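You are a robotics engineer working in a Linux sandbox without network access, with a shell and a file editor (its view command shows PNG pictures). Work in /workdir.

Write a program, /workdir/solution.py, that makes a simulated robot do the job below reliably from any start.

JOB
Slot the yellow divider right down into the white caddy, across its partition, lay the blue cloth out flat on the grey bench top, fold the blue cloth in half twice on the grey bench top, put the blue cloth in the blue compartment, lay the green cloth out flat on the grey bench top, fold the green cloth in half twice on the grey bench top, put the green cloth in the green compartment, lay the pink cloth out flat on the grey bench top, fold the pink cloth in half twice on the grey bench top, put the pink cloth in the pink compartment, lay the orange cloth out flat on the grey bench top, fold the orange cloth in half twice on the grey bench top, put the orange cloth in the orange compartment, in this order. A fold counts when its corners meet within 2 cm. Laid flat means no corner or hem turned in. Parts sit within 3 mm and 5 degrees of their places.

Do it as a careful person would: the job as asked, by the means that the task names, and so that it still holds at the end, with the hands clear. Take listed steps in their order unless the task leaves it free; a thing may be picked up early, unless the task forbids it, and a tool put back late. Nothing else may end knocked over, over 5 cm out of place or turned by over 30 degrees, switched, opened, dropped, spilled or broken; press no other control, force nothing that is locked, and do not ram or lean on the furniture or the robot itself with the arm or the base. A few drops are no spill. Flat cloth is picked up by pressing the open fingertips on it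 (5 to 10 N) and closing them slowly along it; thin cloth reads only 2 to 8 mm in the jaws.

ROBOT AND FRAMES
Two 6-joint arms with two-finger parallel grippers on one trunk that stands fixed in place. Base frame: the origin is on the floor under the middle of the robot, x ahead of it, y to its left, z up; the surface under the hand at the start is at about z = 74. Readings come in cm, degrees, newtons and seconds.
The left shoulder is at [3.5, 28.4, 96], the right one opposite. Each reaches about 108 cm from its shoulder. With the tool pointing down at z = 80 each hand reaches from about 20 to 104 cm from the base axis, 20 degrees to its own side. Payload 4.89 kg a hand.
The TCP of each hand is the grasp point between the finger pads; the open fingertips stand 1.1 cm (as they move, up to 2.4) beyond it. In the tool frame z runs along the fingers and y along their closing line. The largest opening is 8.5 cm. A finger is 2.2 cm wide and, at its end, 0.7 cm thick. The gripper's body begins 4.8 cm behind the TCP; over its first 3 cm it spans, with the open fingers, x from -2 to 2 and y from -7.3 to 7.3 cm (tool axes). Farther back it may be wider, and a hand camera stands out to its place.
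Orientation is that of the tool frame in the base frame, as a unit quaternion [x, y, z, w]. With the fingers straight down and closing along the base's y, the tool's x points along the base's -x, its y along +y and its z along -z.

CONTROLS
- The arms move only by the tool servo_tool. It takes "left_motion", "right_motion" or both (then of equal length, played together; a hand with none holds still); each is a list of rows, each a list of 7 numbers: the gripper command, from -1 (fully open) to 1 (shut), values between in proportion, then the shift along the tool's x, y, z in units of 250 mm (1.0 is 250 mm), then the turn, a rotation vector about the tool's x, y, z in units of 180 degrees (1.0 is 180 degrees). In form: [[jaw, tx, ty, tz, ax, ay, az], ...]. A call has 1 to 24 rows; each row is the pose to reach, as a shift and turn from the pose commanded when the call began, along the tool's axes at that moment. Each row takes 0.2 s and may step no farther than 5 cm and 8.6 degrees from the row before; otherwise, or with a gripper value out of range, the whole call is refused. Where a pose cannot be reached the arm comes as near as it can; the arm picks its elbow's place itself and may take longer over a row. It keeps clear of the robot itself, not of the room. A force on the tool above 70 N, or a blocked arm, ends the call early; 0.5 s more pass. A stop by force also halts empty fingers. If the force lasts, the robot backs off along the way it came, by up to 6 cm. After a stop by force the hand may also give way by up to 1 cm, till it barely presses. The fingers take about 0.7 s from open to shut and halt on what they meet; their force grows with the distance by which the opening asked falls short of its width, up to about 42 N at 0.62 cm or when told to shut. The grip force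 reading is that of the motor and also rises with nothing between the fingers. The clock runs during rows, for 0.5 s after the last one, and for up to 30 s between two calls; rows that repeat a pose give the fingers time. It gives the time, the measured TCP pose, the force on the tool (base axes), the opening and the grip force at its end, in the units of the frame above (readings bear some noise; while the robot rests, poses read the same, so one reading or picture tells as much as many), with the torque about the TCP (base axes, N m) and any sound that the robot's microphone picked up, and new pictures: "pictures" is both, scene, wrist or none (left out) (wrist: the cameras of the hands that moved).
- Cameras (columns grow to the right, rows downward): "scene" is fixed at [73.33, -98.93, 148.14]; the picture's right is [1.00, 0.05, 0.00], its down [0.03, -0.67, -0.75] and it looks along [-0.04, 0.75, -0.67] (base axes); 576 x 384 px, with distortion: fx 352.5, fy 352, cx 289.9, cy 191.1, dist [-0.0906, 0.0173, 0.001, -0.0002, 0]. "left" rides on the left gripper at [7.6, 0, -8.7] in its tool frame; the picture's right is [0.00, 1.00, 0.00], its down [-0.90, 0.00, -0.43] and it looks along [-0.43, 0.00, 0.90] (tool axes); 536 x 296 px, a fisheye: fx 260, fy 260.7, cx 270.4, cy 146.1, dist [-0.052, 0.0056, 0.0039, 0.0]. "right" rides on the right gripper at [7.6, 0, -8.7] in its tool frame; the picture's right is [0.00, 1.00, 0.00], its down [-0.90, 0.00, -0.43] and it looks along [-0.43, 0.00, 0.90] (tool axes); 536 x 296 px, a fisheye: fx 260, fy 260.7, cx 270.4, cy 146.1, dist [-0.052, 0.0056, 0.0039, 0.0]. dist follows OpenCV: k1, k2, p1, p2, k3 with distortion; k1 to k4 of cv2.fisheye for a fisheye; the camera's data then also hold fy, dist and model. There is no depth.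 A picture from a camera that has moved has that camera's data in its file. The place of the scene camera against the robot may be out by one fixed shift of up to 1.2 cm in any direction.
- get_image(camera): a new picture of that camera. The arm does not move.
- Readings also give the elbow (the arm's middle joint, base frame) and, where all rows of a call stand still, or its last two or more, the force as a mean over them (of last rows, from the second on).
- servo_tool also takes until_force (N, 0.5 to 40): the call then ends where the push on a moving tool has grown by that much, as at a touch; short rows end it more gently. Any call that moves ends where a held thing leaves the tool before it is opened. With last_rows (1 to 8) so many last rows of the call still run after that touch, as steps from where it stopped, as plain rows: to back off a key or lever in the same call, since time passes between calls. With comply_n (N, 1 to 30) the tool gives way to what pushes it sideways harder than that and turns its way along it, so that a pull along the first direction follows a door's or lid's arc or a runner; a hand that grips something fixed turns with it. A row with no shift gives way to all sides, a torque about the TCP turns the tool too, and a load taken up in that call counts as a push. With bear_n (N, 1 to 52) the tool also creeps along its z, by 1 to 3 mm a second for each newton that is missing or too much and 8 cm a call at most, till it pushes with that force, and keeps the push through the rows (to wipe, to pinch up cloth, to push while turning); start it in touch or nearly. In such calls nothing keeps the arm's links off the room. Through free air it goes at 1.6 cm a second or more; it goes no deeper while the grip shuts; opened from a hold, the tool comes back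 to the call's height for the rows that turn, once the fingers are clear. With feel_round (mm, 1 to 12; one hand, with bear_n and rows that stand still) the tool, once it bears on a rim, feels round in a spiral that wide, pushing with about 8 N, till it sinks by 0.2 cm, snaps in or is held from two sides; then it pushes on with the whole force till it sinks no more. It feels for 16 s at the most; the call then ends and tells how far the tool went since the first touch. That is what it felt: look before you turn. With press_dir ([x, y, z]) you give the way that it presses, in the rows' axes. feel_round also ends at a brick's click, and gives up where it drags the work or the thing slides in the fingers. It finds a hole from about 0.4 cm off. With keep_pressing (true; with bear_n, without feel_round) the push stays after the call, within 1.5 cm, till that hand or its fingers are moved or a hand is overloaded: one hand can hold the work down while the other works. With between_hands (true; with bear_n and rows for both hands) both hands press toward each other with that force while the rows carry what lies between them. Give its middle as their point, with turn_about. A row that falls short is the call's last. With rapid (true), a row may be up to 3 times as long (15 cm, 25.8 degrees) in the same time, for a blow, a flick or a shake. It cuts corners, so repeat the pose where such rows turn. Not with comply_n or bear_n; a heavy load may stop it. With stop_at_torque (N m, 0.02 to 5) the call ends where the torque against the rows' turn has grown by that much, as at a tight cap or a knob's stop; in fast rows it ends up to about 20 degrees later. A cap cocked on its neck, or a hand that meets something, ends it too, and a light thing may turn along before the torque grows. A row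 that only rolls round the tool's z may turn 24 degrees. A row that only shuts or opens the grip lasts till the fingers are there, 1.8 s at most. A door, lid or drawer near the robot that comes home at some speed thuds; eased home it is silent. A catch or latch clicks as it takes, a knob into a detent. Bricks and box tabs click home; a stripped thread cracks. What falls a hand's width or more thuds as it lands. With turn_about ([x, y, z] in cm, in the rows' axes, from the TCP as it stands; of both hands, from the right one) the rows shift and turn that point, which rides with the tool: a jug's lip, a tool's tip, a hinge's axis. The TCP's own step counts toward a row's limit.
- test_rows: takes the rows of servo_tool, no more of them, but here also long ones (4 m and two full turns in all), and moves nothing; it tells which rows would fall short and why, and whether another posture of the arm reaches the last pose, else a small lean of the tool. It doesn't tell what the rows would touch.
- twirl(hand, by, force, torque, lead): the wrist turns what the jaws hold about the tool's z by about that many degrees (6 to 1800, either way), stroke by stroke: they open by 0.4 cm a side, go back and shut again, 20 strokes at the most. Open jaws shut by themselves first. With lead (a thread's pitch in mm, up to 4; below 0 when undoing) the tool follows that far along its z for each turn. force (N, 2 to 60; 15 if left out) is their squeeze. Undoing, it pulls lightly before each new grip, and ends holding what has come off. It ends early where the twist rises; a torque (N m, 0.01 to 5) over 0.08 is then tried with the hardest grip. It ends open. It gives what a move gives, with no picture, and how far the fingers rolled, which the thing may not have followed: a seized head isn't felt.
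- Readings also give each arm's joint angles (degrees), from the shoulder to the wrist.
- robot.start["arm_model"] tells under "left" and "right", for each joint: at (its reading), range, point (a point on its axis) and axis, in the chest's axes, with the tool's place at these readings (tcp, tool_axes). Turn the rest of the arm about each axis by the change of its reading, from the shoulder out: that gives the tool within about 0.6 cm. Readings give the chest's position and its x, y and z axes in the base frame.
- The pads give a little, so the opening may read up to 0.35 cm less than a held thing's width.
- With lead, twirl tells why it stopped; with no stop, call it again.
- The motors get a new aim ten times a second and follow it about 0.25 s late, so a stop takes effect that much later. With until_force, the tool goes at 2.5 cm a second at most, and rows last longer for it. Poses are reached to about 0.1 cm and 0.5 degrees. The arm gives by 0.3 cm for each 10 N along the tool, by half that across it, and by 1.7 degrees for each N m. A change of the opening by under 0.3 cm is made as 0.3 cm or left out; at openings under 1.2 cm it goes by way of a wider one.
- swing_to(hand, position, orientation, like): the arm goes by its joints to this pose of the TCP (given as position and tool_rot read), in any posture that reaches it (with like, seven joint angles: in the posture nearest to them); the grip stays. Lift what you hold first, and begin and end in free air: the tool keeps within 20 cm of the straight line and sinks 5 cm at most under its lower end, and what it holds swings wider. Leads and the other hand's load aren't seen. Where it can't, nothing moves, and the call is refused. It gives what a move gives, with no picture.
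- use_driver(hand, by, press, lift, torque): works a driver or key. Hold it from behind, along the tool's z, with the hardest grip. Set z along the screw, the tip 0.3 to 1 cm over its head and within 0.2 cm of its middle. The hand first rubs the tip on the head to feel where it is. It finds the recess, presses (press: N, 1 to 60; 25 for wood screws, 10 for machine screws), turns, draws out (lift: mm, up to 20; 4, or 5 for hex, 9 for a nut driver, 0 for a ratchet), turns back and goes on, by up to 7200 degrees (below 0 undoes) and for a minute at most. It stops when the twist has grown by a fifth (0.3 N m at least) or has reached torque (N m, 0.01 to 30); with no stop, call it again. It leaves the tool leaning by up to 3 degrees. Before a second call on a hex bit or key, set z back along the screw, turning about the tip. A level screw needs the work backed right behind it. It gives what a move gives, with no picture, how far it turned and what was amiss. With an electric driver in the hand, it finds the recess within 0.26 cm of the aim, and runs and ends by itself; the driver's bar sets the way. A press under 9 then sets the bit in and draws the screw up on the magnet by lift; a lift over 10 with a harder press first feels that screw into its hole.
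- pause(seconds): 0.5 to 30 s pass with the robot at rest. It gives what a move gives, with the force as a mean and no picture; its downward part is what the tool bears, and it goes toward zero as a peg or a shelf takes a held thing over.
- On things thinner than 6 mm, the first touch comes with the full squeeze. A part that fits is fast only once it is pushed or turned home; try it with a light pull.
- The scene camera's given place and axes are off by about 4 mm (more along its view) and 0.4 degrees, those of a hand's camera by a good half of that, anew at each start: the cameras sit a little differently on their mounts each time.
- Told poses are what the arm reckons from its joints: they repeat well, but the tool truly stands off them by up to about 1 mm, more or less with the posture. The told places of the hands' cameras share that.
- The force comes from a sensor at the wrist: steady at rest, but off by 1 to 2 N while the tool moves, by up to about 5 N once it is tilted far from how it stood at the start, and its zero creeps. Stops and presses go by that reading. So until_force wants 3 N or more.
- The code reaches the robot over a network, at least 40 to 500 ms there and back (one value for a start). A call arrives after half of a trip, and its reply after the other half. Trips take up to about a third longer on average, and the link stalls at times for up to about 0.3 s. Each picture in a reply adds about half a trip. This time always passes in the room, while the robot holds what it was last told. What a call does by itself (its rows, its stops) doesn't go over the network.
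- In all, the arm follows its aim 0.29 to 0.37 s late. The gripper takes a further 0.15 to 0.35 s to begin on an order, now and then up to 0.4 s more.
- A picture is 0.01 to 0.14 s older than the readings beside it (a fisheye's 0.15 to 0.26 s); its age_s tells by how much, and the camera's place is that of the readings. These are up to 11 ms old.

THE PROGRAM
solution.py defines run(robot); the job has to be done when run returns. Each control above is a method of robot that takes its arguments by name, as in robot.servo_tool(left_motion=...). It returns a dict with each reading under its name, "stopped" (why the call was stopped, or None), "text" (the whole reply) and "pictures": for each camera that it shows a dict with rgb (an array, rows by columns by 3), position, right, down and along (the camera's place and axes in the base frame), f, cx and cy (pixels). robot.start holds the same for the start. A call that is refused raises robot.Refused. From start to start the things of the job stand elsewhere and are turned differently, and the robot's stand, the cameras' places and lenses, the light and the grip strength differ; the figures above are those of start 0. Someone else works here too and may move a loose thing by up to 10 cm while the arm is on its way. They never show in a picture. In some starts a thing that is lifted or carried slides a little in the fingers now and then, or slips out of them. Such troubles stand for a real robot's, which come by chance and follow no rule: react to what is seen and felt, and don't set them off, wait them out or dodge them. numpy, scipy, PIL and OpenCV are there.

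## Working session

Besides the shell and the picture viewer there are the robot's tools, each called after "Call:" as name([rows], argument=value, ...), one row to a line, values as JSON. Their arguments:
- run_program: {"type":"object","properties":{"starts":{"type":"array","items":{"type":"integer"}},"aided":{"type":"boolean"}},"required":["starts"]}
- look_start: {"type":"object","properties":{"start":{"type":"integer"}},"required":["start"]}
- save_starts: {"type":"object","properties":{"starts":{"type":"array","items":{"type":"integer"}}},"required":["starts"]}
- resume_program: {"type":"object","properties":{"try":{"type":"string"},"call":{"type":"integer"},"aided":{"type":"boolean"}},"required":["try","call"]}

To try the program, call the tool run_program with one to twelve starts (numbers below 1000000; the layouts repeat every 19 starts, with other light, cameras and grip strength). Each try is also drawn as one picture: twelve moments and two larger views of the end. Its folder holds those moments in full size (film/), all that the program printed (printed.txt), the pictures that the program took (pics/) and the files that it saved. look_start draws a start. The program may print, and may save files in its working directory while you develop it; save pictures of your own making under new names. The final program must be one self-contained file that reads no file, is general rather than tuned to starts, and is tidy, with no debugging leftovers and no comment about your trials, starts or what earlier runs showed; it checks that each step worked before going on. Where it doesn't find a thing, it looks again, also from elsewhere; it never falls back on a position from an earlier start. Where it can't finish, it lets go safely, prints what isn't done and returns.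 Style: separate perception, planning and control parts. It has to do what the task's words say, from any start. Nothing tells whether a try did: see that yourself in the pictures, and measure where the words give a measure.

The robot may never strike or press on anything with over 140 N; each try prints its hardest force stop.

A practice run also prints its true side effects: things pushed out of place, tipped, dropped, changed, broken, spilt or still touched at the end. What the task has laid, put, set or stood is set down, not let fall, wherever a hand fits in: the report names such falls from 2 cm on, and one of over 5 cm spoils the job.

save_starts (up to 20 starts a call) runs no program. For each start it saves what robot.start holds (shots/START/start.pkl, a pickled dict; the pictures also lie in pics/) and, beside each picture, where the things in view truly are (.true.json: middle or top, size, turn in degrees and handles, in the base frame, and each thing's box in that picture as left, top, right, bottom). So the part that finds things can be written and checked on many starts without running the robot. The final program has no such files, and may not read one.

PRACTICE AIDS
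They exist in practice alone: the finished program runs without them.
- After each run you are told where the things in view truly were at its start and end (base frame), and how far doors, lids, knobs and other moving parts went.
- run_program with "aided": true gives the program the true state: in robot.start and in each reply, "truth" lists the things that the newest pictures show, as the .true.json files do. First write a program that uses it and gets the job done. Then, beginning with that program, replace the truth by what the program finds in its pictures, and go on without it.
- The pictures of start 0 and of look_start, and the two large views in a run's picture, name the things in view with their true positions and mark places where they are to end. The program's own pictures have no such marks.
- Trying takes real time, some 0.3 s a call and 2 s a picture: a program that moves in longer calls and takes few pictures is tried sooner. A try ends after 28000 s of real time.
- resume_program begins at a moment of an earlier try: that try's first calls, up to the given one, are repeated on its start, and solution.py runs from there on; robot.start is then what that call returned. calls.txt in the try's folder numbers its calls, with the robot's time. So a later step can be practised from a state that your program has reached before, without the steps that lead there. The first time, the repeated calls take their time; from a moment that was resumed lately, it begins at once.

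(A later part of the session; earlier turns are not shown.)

View /workdir/v/a.png

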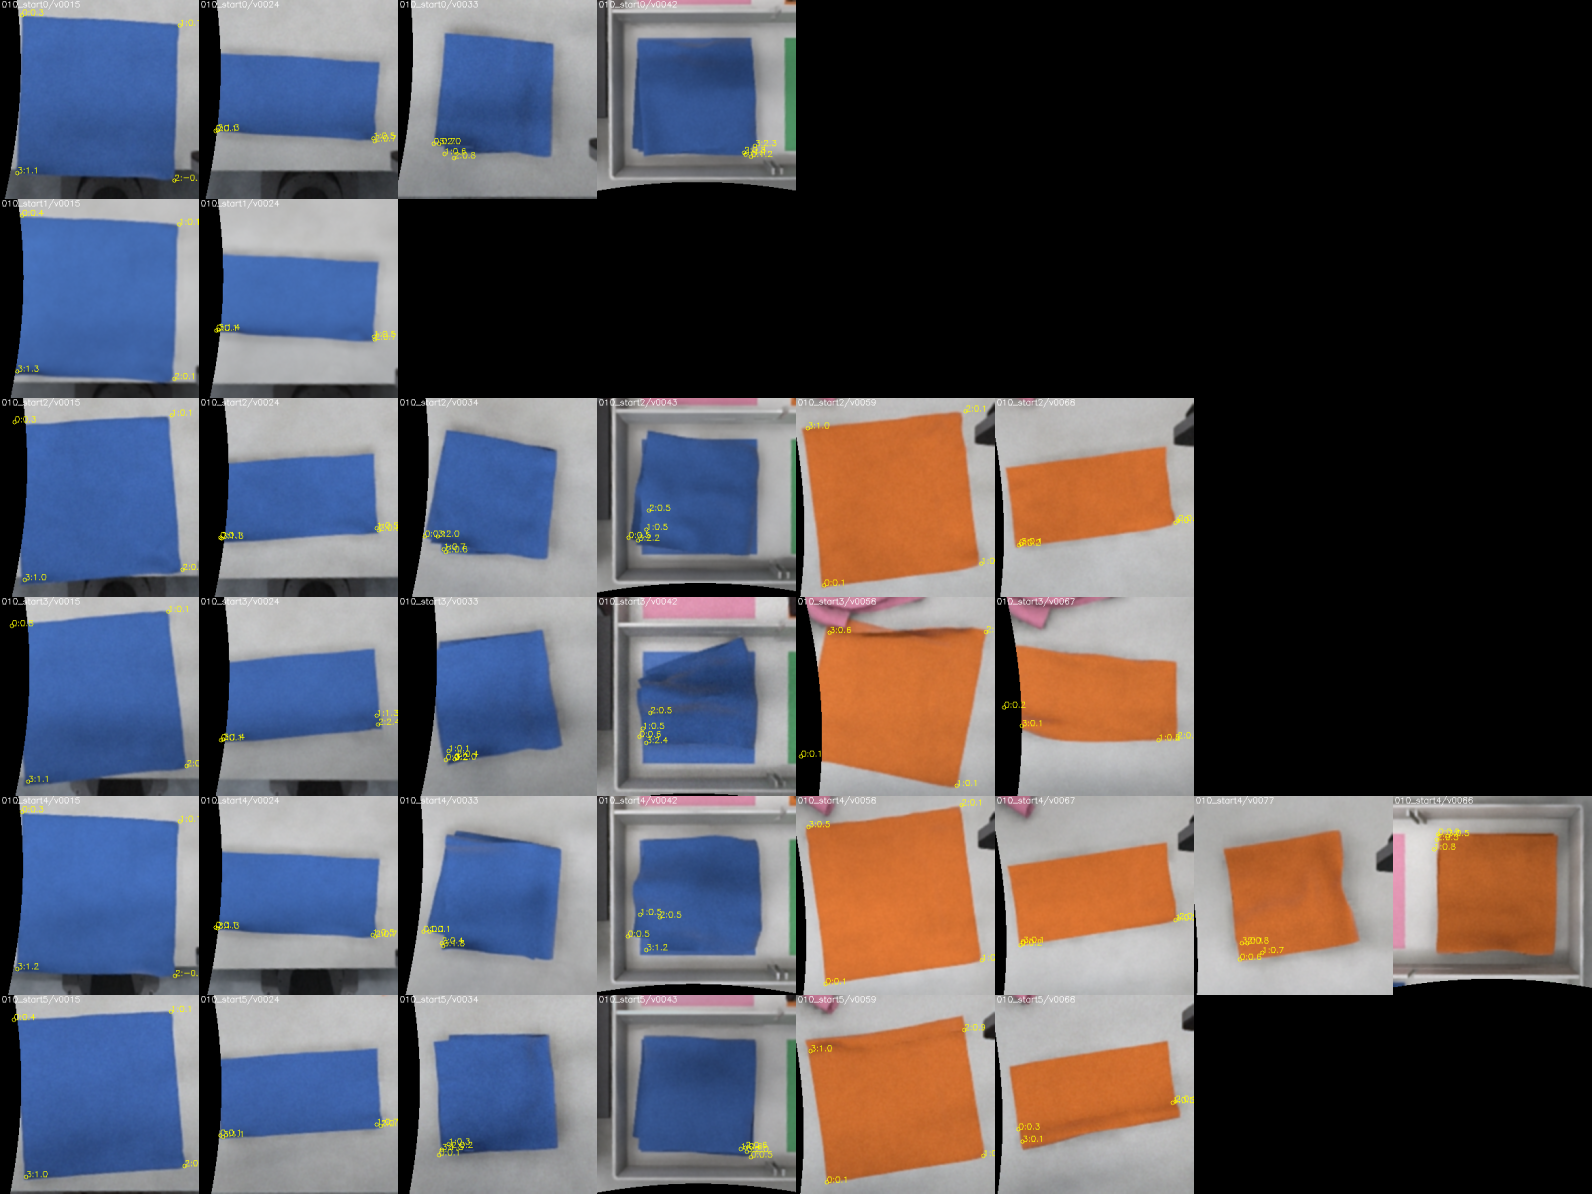

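```bash
cd /workdir && cat build.sh && wc -l src/*.py && cat src/p0_head.py src/p1_percep.py
```

```text
#!/bin/bash
cd /workdir
if [ -n "$1" ]; then cat src/p[0-9]*.py src/dev.py src/$1 > solution.py; else cat src/p[0-9]*.py > solution.py; fi
cat src/p[0-9]*.py > lib.py
python3 -m py_compile solution.py
   84 src/base0.py
   34 src/dev.py
  119 src/e.py
   20 src/e1.py
   30 src/e2.py
   25 src/e3.py
   33 src/e4.py
   39 src/e5.py
   77 src/e6.py
   27 src/e7.py
   36 src/e8.py
   37 src/e9.py
   82 src/ex.py
   25 src/geo.py
   82 src/p0_head.py
  259 src/p1_percep.py
  109 src/p2_plan.py
  104 src/p3_control.py
 1222 total
"""Slots the divider into the caddy, then lays out, folds and puts away four cloths.

Parts: geometry, perception, planning, control and the job itself. Units: cm, degrees, newtons.
"""
import itertools
from dataclasses import dataclass, replace

import cv2
import numpy as np
from scipy import ndimage
from scipy.optimize import least_squares
from scipy.spatial.transform import Rotation

HANDS = ("left", "right")
SIDE = {"left": 1.0, "right": -1.0}
OTHER = {"left": "right", "right": "left"}
CLOTHS = ("blue", "green", "pink", "orange")

NOMINAL_BENCH_Z = 74.0
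FULL_OPENING = 8.5
FINGERTIP = 2.4  # how far the shut fingertips stand beyond the TCP

# The caddy in its own frame, whose x runs along the divider's slot.
CADDY_SIDE, CADDY_HEIGHT, CADDY_FLOOR = 34.0, 4.0, 0.4
LABEL_SIDE = 12.8
LABELS = {"blue": (-8.4, 8.4), "green": (-8.4, -8.4), "pink": (8.4, 8.4), "orange": (8.4, -8.4)}
DIVIDER_SIZE = np.array([33.0, 0.4, 5.2])


class Trouble(Exception):
    """A step did not go as planned."""


# ======================================================================================
# Geometry
# ======================================================================================

def turn(axis, degrees):
    return Rotation.from_euler(axis, degrees, degrees=True).as_matrix()


def norm(v):
    return np.linalg.norm(v, axis=-1)


def unit(v):
    v = np.asarray(v, float)
    return v / (norm(v)[..., None] + 1e-12)


def heading(v):
    return float(np.degrees(np.arctan2(v[1], v[0])))


def direction(degrees):
    return np.array([np.cos(np.radians(degrees)), np.sin(np.radians(degrees))])


def leftward(v):
    return np.stack([-v[..., 1], v[..., 0]], -1)


def cross(a, b):
    return a[..., 0] * b[..., 1] - a[..., 1] * b[..., 0]


def wrap(angle, period=360.0, about=0.0):
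    return (angle - about + period / 2) % period - period / 2 + about


def at_height(xy, z):
    xy = np.asarray(xy, float)[..., :2]
    return np.concatenate([xy, np.full(xy.shape[:-1] + (1,), z)], -1)


def rectangle(centre, yaw, length, width):
    """The corners of a rectangle, anticlockwise."""
    u = direction(yaw)
    signs = np.array([[1, 1], [-1, 1], [-1, -1], [1, -1]]) / 2
    return np.asarray(centre)[:2] + (signs * [length, width]) @ np.array([u, leftward(u)])


# ======================================================================================
# Perception
# ======================================================================================

# Hue, hue tolerance and least saturation of each colour once the bench is balanced to grey.
COLOURS = {"blue": (222, 17, 0.26), "green": (135, 35, 0.17), "pink": (336, 22, 0.17),
           "orange": (17, 13, 0.33), "yellow": (43, 11, 0.38)}


class View:
    """One picture together with the model of its camera."""

    def __init__(self, picture, tint, mount_error=None):
        self.data = picture
        self.place(np.zeros(6) if mount_error is None else mount_error)
        rgb = picture["rgb"].astype(np.float32) / np.float32(tint)
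        hsv = cv2.cvtColor(cv2.GaussianBlur(rgb, (0, 0), 1.0), cv2.COLOR_RGB2HSV)
        grey = hsv[..., 2][hsv[..., 1] < 0.12]
        self.rgb = rgb / np.float32(max(np.percentile(grey, 90), 40.0) if grey.size else 180.0)

    @staticmethod
    def tint_of(picture):
        """The camera's colour cast, taken from the bright colourless surfaces."""
        rgb = cv2.GaussianBlur(picture["rgb"].astype(np.float32), (0, 0), 1.5).reshape(-1, 3)
        pale = rgb[(np.ptp(rgb, axis=1) < 0.28 * rgb.max(1)) & (rgb.max(1) < 250)]
        bright = pale[pale.sum(1) >= np.percentile(pale.sum(1), 80)]
        return np.median(bright / bright.mean(1, keepdims=True), axis=0)

    def place(self, mount_error):
        """Sets the camera's pose: the told one, shifted and turned in the camera's own axes."""
        axes = np.array([self.data[key] for key in ("right", "down", "along")], float)
        self.position = np.asarray(self.data["position"], float) + mount_error[:3] @ axes
        self.axes = Rotation.from_rotvec(mount_error[3:], degrees=True).as_matrix() @ axes

    def project(self, points):
        d = self.data
        k = d["dist"]
        q = (np.asarray(points, float) - self.position) @ self.axes.T
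        radius = np.hypot(q[..., 0], q[..., 1]) + 1e-9
        angle = np.arctan2(radius, q[..., 2])
        if d["model"] == "fisheye":
            bent = angle * np.polyval([k[3], k[2], k[1], k[0], 1], angle ** 2)
        else:
            plain = np.tan(np.minimum(angle, 1.2))
            bent = plain * np.polyval([k[4], k[1], k[0], 1], plain ** 2)
        return q[..., :2] * (bent / radius)[..., None] * [d["f"], d["fy"]] + [d["cx"], d["cy"]]

    def sees(self, pixels, margin=2):
        rows, columns = self.rgb.shape[:2]
        inside = np.all((pixels >= margin) & (pixels <= [columns - 1 - margin, rows - 1 - margin]), -1)
        if self.data["model"] == "fisheye":
            inside &= norm(pixels - [self.data["cx"], self.data["cy"]]) < columns / 2 - 8
        return inside

    def sample(self, pixels):
        pixels = pixels.astype(np.float32)
        return cv2.remap(self.rgb, pixels[..., 0], pixels[..., 1], cv2.INTER_LINEAR)


def has_colour(hsv, colour):
    hue, tolerance, saturation = COLOURS[colour]
    return (abs(wrap(hsv[..., 0] - hue)) < tolerance) & (hsv[..., 1] > saturation) & (hsv[..., 2] > 0.17)


class TopView:
    """A picture redrawn on a level plane; the first index runs along x, the second along y."""

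    def __init__(self, view, z, centre, half, cell):
        self.cell = cell
        self.origin = np.asarray(centre, float)[:2] - half
        steps = np.arange(int(round(2 * half / cell)) + 1) * cell
        self.xy = self.origin + np.stack(np.meshgrid(steps, steps, indexing="ij"), -1)
        pixels = view.project(at_height(self.xy, z))
        self.seen = view.sees(pixels)
        self.rgb = cv2.GaussianBlur(view.sample(pixels), (0, 0), 0.8) * self.seen[..., None]
        self.hsv = cv2.cvtColor(self.rgb, cv2.COLOR_RGB2HSV)

    def mask(self, colour):
        return has_colour(self.hsv, colour)

    def read(self, layer, points):
        index = np.moveaxis((np.asarray(points) - self.origin) / self.cell, -1, 0)
        return ndimage.map_coordinates(layer.astype(np.float32), index, order=1)

    def outlines(self, mask, least_area):
        """The outlines of a mask's patches in the base frame: anticlockwise, the largest first."""
        contours, _ = cv2.findContours(mask.astype(np.uint8), cv2.RETR_EXTERNAL, cv2.CHAIN_APPROX_NONE)
        found = [self.origin + c[:, 0, ::-1] * self.cell for c in contours
                 if cv2.contourArea(c) * self.cell ** 2 >= least_area]
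        return sorted((p if area(p) > 0 else p[::-1] for p in found), key=area, reverse=True)


def area(polygon):
    return float(cross(polygon, np.roll(polygon, -1, 0)).sum() / 2)


def centroid(polygon):
    following = np.roll(polygon, -1, 0)
    return ((polygon + following) * cross(polygon, following)[:, None]).sum(0) / (6 * area(polygon))


def bounding_box(points):
    """Middle, yaw of the long side, length and width of the smallest rectangle round the points."""
    centre, (a, b), yaw = cv2.minAreaRect(np.asarray(points, np.float32))
    return np.array(centre), (yaw if a >= b else yaw + 90), max(a, b), min(a, b)


def depth_inside(polygon, point):
    return cv2.pointPolygonTest(np.asarray(polygon, np.float32), (float(point[0]), float(point[1])), True)


# ---- the caddy and the divider ---------------------------------------------------------

@dataclass
class Placed:
    """Where a rigid thing stands: its reference point and its turn about the vertical."""
    position: np.ndarray
    yaw: float

    def to_base(self, points):
        return self.position + np.asarray(points, float) @ turn("z", self.yaw).T


def spot_caddy(view, bench_z):
    """Finds the caddy roughly from the pattern of its labels; the position is that of its floor."""
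    top = TopView(view, bench_z + CADDY_FLOOR, (65, 0), 90, 0.4)
    patches = []
    for colour in LABELS:
        for outline in top.outlines(top.mask(colour), 70):
            middle, _, length, width = bounding_box(outline)
            if 10 < length < 15 and width > 8:
                patches.append((colour, middle))
    for count in (4, 3):
        for chosen in itertools.combinations(patches, count):
            if len({colour for colour, _ in chosen}) < count:
                continue
            model = np.array([LABELS[colour] for colour, _ in chosen])
            seen = np.array([middle for _, middle in chosen])
            a, b = model - model.mean(0), seen - seen.mean(0)
            yaw = heading([(a * b).sum(), cross(a, b).sum()])
            offsets = seen - model @ turn("z", yaw)[:2, :2].T
            if norm(offsets - offsets.mean(0)).max() < 2.0:
                return Placed(at_height(offsets.mean(0), bench_z + CADDY_FLOOR), yaw)
    return None


def find_edges(view, points, outward, colour, reach, by_colour):
    """Looks across the expected rim of a coloured thing for the place where it borders on grey.

    Gives which of the points have such an edge, the edges' pixels and their normals in the picture.
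    """
    pixels = view.project(points)
    steps = np.arange(-reach - 4, reach + 4.01, 0.25)
    along = np.array([-1.0, 0.0, 1.0])[:, None, None, None] * leftward(outward)[:, None]
    grid = pixels[:, None] + steps[:, None] * outward[:, None] + along
    rgb = np.mean([view.sample(g) for g in grid], axis=0)
    hsv = cv2.cvtColor(rgb, cv2.COLOR_RGB2HSV)
    coloured = has_colour(hsv, colour)
    grey = (hsv[..., 1] < 0.2) & (hsv[..., 2] > 0.35)
    signal = rgb[..., 1] - rgb[..., 2] if by_colour else -rgb[..., 1]
    found, edges = [], []
    for i in np.flatnonzero(view.sees(grid[1]).all(1)):
        ends = 16 + np.flatnonzero(coloured[i, 16:-17] & ~coloured[i, 17:-16])
        if len(ends) == 0:
            continue
        k = ends[-1]
        if coloured[i, k - 15:k - 3].all() and grey[i, k + 10:k + 16].all():
            inner, outer = signal[i, k - 15:k - 9].mean(), signal[i, k + 10:k + 16].mean()
            if inner - outer > 0.08:
                covered = (signal[i, k - 9:k + 10] - outer) / (inner - outer)
                found.append(i)
                edges.append(pixels[i] + (steps[k - 9] + 0.25 * (covered.sum() - 0.5)) * outward[i])
    return np.array(found, int), np.reshape(edges, (-1, 2)), outward[found]


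def rim_edges(view, placed, rim, colour, reach, by_colour=False):
    """Edge measurements along a closed rim that is given by its corners in a thing's own frame."""
    points, tangents = [], []
    for a, b in zip(rim, np.roll(rim, -1, 0)):
        for t in np.arange(0.7, norm(b - a) - 0.6, 0.5):
            points.append(a + t * unit(b - a))
            tangents.append(unit(b - a))
    points = np.array(points)
    pixels = view.project(placed.to_base(points))
    outward = leftward(unit(view.project(placed.to_base(points + 0.1 * np.array(tangents))) - pixels))
    outward *= -np.sign(area(view.project(placed.to_base(rim))))
    found, edges, normals = find_edges(view, placed.to_base(points), outward, colour, reach, by_colour)
    return view, points[found], edges, normals


def edge_misfit(measurements, placed):
    return np.concatenate([((view.project(placed.to_base(points)) - edges) * normals).sum(1)
                           for view, points, edges, normals in measurements])


def measure_caddy(views, caddy, calibrate=False):
    """Fits the labels' edges. Gives the caddy's pose and, if asked, the camera's error on its mount."""
    rims = {colour: at_height(rectangle(middle, 0, LABEL_SIDE, LABEL_SIDE), 0) for colour, middle in LABELS.items()}
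    first = np.r_[caddy.position, caddy.yaw, 0.0, np.zeros(6 if calibrate else 0)]
    leeway = np.r_[50, 50, 5 if calibrate else 0.01, 50, 1, [0.3] * (len(first) - 5)]

    def misfit(x):
        for view in views if calibrate else ():
            view.place(x[5:])
        return np.r_[edge_misfit(measurements, Placed(x[:3], x[3])) + x[4], 0.3 * (x - first) / leeway]

    best = first
    for reach in (14, 5, 2):
        measurements = [rim_edges(view, Placed(best[:3], best[3]), rim, colour, reach)
                        for view in views for colour, rim in rims.items()]
        if sum(len(m[1]) for m in measurements) < 50 * len(views):
            raise Trouble("the caddy's labels are not where they were expected")
        best = least_squares(misfit, best, loss="soft_l1", f_scale=0.3).x
        residuals = misfit(best)
    if np.percentile(abs(residuals), 85) > 1.2:
        raise Trouble("the pictures of the caddy disagree")
    return Placed(best[:3], best[3]), best[5:]


BOX_CORNERS = np.array(list(itertools.product((-0.5, 0.5), repeat=3)))


def spot_divider(view, top_z):
    """Finds the upright divider roughly; the position is that of its middle."""
    top = TopView(view, top_z, view.position, 70, 0.15)
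    yellow = cv2.morphologyEx(top.mask("yellow").astype(np.uint8), cv2.MORPH_OPEN, np.ones((3, 3), np.uint8))
    for outline in top.outlines(yellow, 8):
        middle, yaw, length, width = bounding_box(outline)
        away = leftward(direction(yaw))
        away *= np.sign(away @ (middle - view.position[:2]))
        crest = outline[(outline - middle) @ away > width / 2 - 0.8]
        span = (crest - middle) @ direction(yaw)
        if abs(np.ptp(span) - DIVIDER_SIZE[0]) < 2.5:
            middle = middle + away * (width - DIVIDER_SIZE[1]) / 2 + direction(yaw) * (span.max() + span.min()) / 2
            return Placed(at_height(middle, top_z - DIVIDER_SIZE[2] / 2), yaw)
    return None


def measure_divider(views, divider):
    """Fits the divider's silhouette in several pictures."""
    corners = BOX_CORNERS * DIVIDER_SIZE
    first = np.r_[divider.position, divider.yaw, 0.0]

    def misfit(x):
        return np.r_[edge_misfit(measurements, Placed(x[:3], x[3])) + x[4], 0.3 * (x - first) / [5, 5, 1, 10, 1]]

    best = first
    for reach in (8, 3):
        placed, measurements = Placed(best[:3], best[3]), []
        for view in views:
            rays = (placed.to_base(corners) - view.position) @ view.axes.T
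            hull = cv2.convexHull(np.float32(rays[:, :2] / rays[:, 2:]), returnPoints=False)[:, 0]
            measurements.append(rim_edges(view, placed, corners[hull], "yellow", reach, by_colour=True))
        if sum(len(m[1]) for m in measurements) < 40:
            raise Trouble("the divider is not where it was expected")
        best = least_squares(misfit, best, loss="soft_l1", f_scale=0.3).x
    return Placed(best[:3], best[3])
```

```bash
cd /workdir && cat src/p2_plan.py src/p3_control.py src/dev.py
```

```text
# ======================================================================================
# Planning
# ======================================================================================

CAMERA_IN_TOOL = np.array([7.6, 0.0, -8.7])


@dataclass(frozen=True)
class Pose:
    """A pose of a hand. At yaw 0 and lean 0 the fingers point down and close along the base's y;
    a positive lean swings them away from the hand's camera."""
    position: np.ndarray
    yaw: float = 0.0
    lean: float = 0.0
    opening: float = FULL_OPENING
    roll: float = 0.0

    @property
    def axes(self):
        return turn("ZYX", [self.yaw, -self.lean, self.roll]) @ np.diag([-1.0, 1.0, -1.0])

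    @property
    def xy(self):
        return self.position[:2]

    def but(self, **changes):
        return replace(self, **changes)

    def at(self, xy=None, z=None):
        return self.but(position=at_height(self.xy if xy is None else xy, self.position[2] if z is None else z))

    def raised(self, by):
        return self.at(z=self.position[2] + by)

    def toward(self, other, share):
        return Pose(*(a + share * (b - a) for a, b in zip(vars(self).values(), vars(other).values())))


def viewpoint(xy, z, yaw=0.0, lean=-13.0):
    """The pose that puts the hand's camera over a place, which then shows clear of the fingers."""
    pose = Pose(at_height(xy, z), yaw, lean)
    return pose.but(position=pose.position - pose.axes @ CAMERA_IN_TOOL)


class Reach:
    """A simple model of the two arms: what they reach and how near they come to each other."""

    def __init__(self, start):
        self.base = {}
        for hand in HANDS:
            model = start["arm_model"][hand]
            joints = np.array(model["point"]) + start["chest position"]
            tcp = np.array(model["tcp"]) + start["chest position"]
            sideways = np.array(model["axis"][1])
            in_plane = joints - np.outer(joints @ sideways, sideways)
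            self.base[hand] = joints[0]
            self.length = norm(in_plane[3] - in_plane[1]) + norm(in_plane[4] - in_plane[3])
            self.offset = abs((joints[5] - joints[0]) @ sideways)
            self.hand_length = abs((joints[5] - tcp) @ model["axis"][6])
            self.wrist_length = abs((joints[6] - joints[5]) @ model["axis"][5])

    def wrist(self, pose):
        return pose.position - self.hand_length * pose.axes[:, 2]

    def bearing(self, hand, xy):
        """The heading of the arm's plane; the hand can turn nearly half a turn either way from it."""
        ray = np.asarray(xy)[:2] - self.base[hand][:2]
        return heading(ray) + SIDE[hand] * np.degrees(np.arcsin(min(1.0, self.offset / norm(ray))))

    def spare(self, hand, pose):
        """How much of the arm's length is left over in this pose."""
        ray = self.wrist(pose) - self.base[hand]
        forward = np.sqrt(max(norm(ray[:2]) ** 2 - self.offset ** 2, 0.0)) - self.wrist_length
        return self.length - np.hypot(forward, ray[2])

    def reaches(self, hand, pose):
        return self.spare(hand, pose) > 2.5 and abs(pose.yaw - self.bearing(hand, self.wrist(pose))) < 165

    def drawn_in(self, hand, pose):
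        """The pose, moved toward the arm's base as far as it takes to reach it with ease."""
        for _ in range(60):
            if self.spare(hand, pose) > 5:
                break
            pose = pose.at(pose.xy + unit(self.base[hand][:2] - pose.xy))
        return pose

    def balls(self, hand, pose):
        """Middles and radii of balls that cover the hand, its camera, the wrist and the forearm."""
        wrist = self.wrist(pose)
        forward = at_height(direction(self.bearing(hand, wrist)), 0)
        outward = SIDE[hand] * at_height(leftward(forward), 0)
        bend = wrist - self.wrist_length * forward
        spread = 2.0 + pose.opening / 3
        in_tool = [(0, 0, 0), (0, spread, -6), (0, -spread, -6), CAMERA_IN_TOOL, (0, 0, -12), (0, 0, -18)]
        on_arm = [wrist, (wrist + bend) / 2, bend, bend + 6 * outward]
        on_arm += [bend + self.offset * outward - back * forward for back in (0, 8, 16)]
        middles = np.vstack([pose.position + np.array(in_tool) @ pose.axes.T, on_arm])
        return middles, np.array([1.5 + pose.opening / 2, 2.8, 2.8, 3.2, 4.8, 4.8] + [5.0] * len(on_arm))

    def gap(self, poses):
        """The least distance between the two arms."""
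        (a, radii_a), (b, radii_b) = (self.balls(hand, poses[hand]) for hand in HANDS)
        return float((norm(a[:, None] - b) - radii_a[:, None] - radii_b).min())

    def rest(self, hand, bench_z):
        """A pose out of the way of the other hand and of its camera."""
        return Pose(at_height(self.base[hand][:2] + [42.0, 0.0], bench_z + 30))


# ======================================================================================
# Control
# ======================================================================================

class Arms:
    """Moves the hands through poses of the base frame, and takes pictures."""

    MOST_ROWS = 24

    def __init__(self, robot):
        self.robot = robot
        self.reply = robot.start
        self.opening = {hand: self.width(hand) if self.width(hand) > 1.0 else 0.0 for hand in HANDS}
        self.tint = {}
        self.mount_error = {}

    def width(self, hand):
        return min(self.reply[f"{hand}_gripper_width"], FULL_OPENING)

    def force(self, hand):
        return np.array(self.reply.get(f"{hand}_mean force", self.reply[f"{hand}_contact_force"]))

    def pose(self, hand):
        axes = Rotation.from_quat(self.reply[f"{hand}_tool_rot"]).as_matrix()
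        yaw, pitch, roll = Rotation.from_matrix(axes @ np.diag([-1.0, 1.0, -1.0])).as_euler("ZYX", degrees=True)
        joints = self.reply[f"{hand}_joint angles"]
        yaw = wrap(yaw, about=SIDE[hand] * (joints[-1] - joints[0]))
        return Pose(np.array(self.reply[f"{hand}_position"], float), yaw, -pitch, self.opening[hand], roll)

    def view_of(self, camera, picture):
        if camera not in self.tint:
            self.tint[camera] = View.tint_of(picture)
        return View(picture, self.tint[camera], self.mount_error.get(camera))

    def look(self, camera):
        return self.view_of(camera, self.robot.get_image(camera=camera)["pictures"][camera])

    def play(self, paths, **options):
        """Plays equally long lists of poses, one row for each. Gives why it stopped, or None."""
        for hand, path in paths.items():
            now = self.pose(hand)
            options[f"{hand}_motion"] = [
                np.r_[np.clip(1 - 2 * pose.opening / FULL_OPENING, -1, 1),
                      now.axes.T @ (pose.position - now.position) / 25.0,
                      Rotation.from_matrix(now.axes.T @ pose.axes).as_rotvec() / np.pi].tolist()
                for pose in path]
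        try:
            self.reply = self.robot.servo_tool(**options)
        except self.robot.Refused as refusal:
            raise Trouble(f"a move was refused ({refusal})") from refusal
        for hand, path in paths.items():
            self.opening[hand] = path[-1].opening
        return self.reply["stopped"]

    def move(self, goals, step=4.7, least_rows=1, hold=0, **options):
        """Moves hands together along straight lines through their goals. Gives why it stopped, or None."""
        goals = {hand: goal if isinstance(goal, list) else [goal] for hand, goal in goals.items()}
        paths = {hand: [self.pose(hand)] for hand in goals}
        for leg in range(max(map(len, goals.values()))):
            legs = {hand: (paths[hand][-1], goal[min(leg, len(goal) - 1)]) for hand, goal in goals.items()}
            rows = max(max(norm(b.position - a.position) / step,
                           np.hypot(abs(b.yaw - a.yaw) + abs(b.roll - a.roll), b.lean - a.lean) / 8.3)
                       for a, b in legs.values())
            rows = max(int(np.ceil(rows)), least_rows)
            for hand, (a, b) in legs.items():
                paths[hand] += [a.toward(b, (row + 1) / rows) for row in range(rows)]
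        paths = {hand: path[1:] + path[-1:] * hold for hand, path in paths.items()}
        for first in range(0, max(map(len, paths.values())), self.MOST_ROWS):
            part = {hand: path[first:first + self.MOST_ROWS] for hand, path in paths.items()}
            stopped = self.play(part, **options)
            if stopped:
                return stopped
            if "bear_n" not in options and not all(self.is_at(hand, path[-1]) for hand, path in part.items()):
                return "a hand fell short of its goal"
        return None

    def is_at(self, hand, goal):
        now = self.pose(hand)
        return norm(now.position - goal.position) < 1.0 and abs(now.yaw - goal.yaw) + abs(now.lean - goal.lean) < 5

    def go(self, goals, **options):
        """A move that has to reach its goals."""
        stopped = self.move(goals, **options)
        if stopped:
            raise Trouble(stopped)

    def settle(self, hand, goal):
        """Goes to a pose and takes out what error is left."""
        for _ in range(3):
            self.go({hand: goal}, hold=1)
            now = self.pose(hand)
            if norm(now.position - goal.position) < 0.025 and abs(now.yaw - goal.yaw) < 0.07:
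                break

    def grip(self, hands, opening, rows=3, wait=0, **options):
        """Opens or shuts the fingers in even steps, with the hands at rest."""
        paths = {}
        for hand in hands:
            now = self.pose(hand)
            shares = [0.0] * wait + list(np.arange(1, rows + 1) / rows) + [1.0]
            paths[hand] = [now.toward(now.but(opening=opening), share) for share in shares]
        return self.play(paths, **options)



# ---- dev only
import time as _time, pickle as _pickle, traceback as _tb
_LOG = open("log.txt", "w"); _T0 = _time.time(); TRUTH = {}; _N = [0]
def print(*x):
    _LOG.write(" ".join(map(str, x)) + "\n"); _LOG.flush()
np.set_printoptions(precision=2, suppress=True, linewidth=200)
STARTX = [60.94,59.24,64.31,54.21,54.8,67.3,53.87,69.08,70.52,69.14,61.25,53.31,63.98,52.37,52.33,67.05,62.49,53.88,66.24]
def which(robot): return int(np.argmin(np.abs(np.array(STARTX) - robot.start["left_position"][0])))
def _note(r):
    t = r.get("truth")
    if t:
        for x in (t.get("things") if isinstance(t, dict) else t): TRUTH[x["name"]] = x
class Spy:
    def __init__(s, robot):
        s._r = robot; s.start = robot.start; s.Refused = robot.Refused; _note(robot.start); s.last = robot.start
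    def __getattr__(s, name):
        def call(**kw):
            _N[0] += 1
            r = getattr(s._r, name)(**kw); _note(r)
            who = ">".join(f.name for f in _tb.extract_stack()[-7:-1] if f.name not in ("play", "move", "go", "<module>", "_run_code", "_run_module_as_main", "run", "wrapped"))
            if name == "get_image":
                p = r["pictures"][kw["camera"]]
                _pickle.dump(dict(pic=p, cam=kw["camera"], truth=dict(TRUTH), who=who), open(f"v{_N[0]:04d}.pkl", "wb"))
                print(f"  #{_N[0]} {who} {kw['camera']}")
            elif "clock" in r:
                hs = [h for h in HANDS if h + "_motion" in kw]
                extra = [e for e in r["text"].split("chest axes")[-1].split("\n")[1:] if not e.startswith("truth")]
                print(f"  #{_N[0]} {_time.time()-_T0:.0f}s t={r['clock']} {who}", *[f"| {h[0]} {r[h+'_position']} F{r.get(h+'_mean force', r[h+'_contact_force'])} w{r[h+'_gripper_width']} g{r[h+'_grip_force']}" for h in hs], *([">>", extra] if extra else []))
            return r
        return call
def show(name):
    t = TRUTH.get(name)
    if t: print("TRUE", name, *([t["own_corners"], t["lies_open"], t["top_z"]] if "own_corners" in t else [t["centre"], t["yaw"], t.get("tilt")]))
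```

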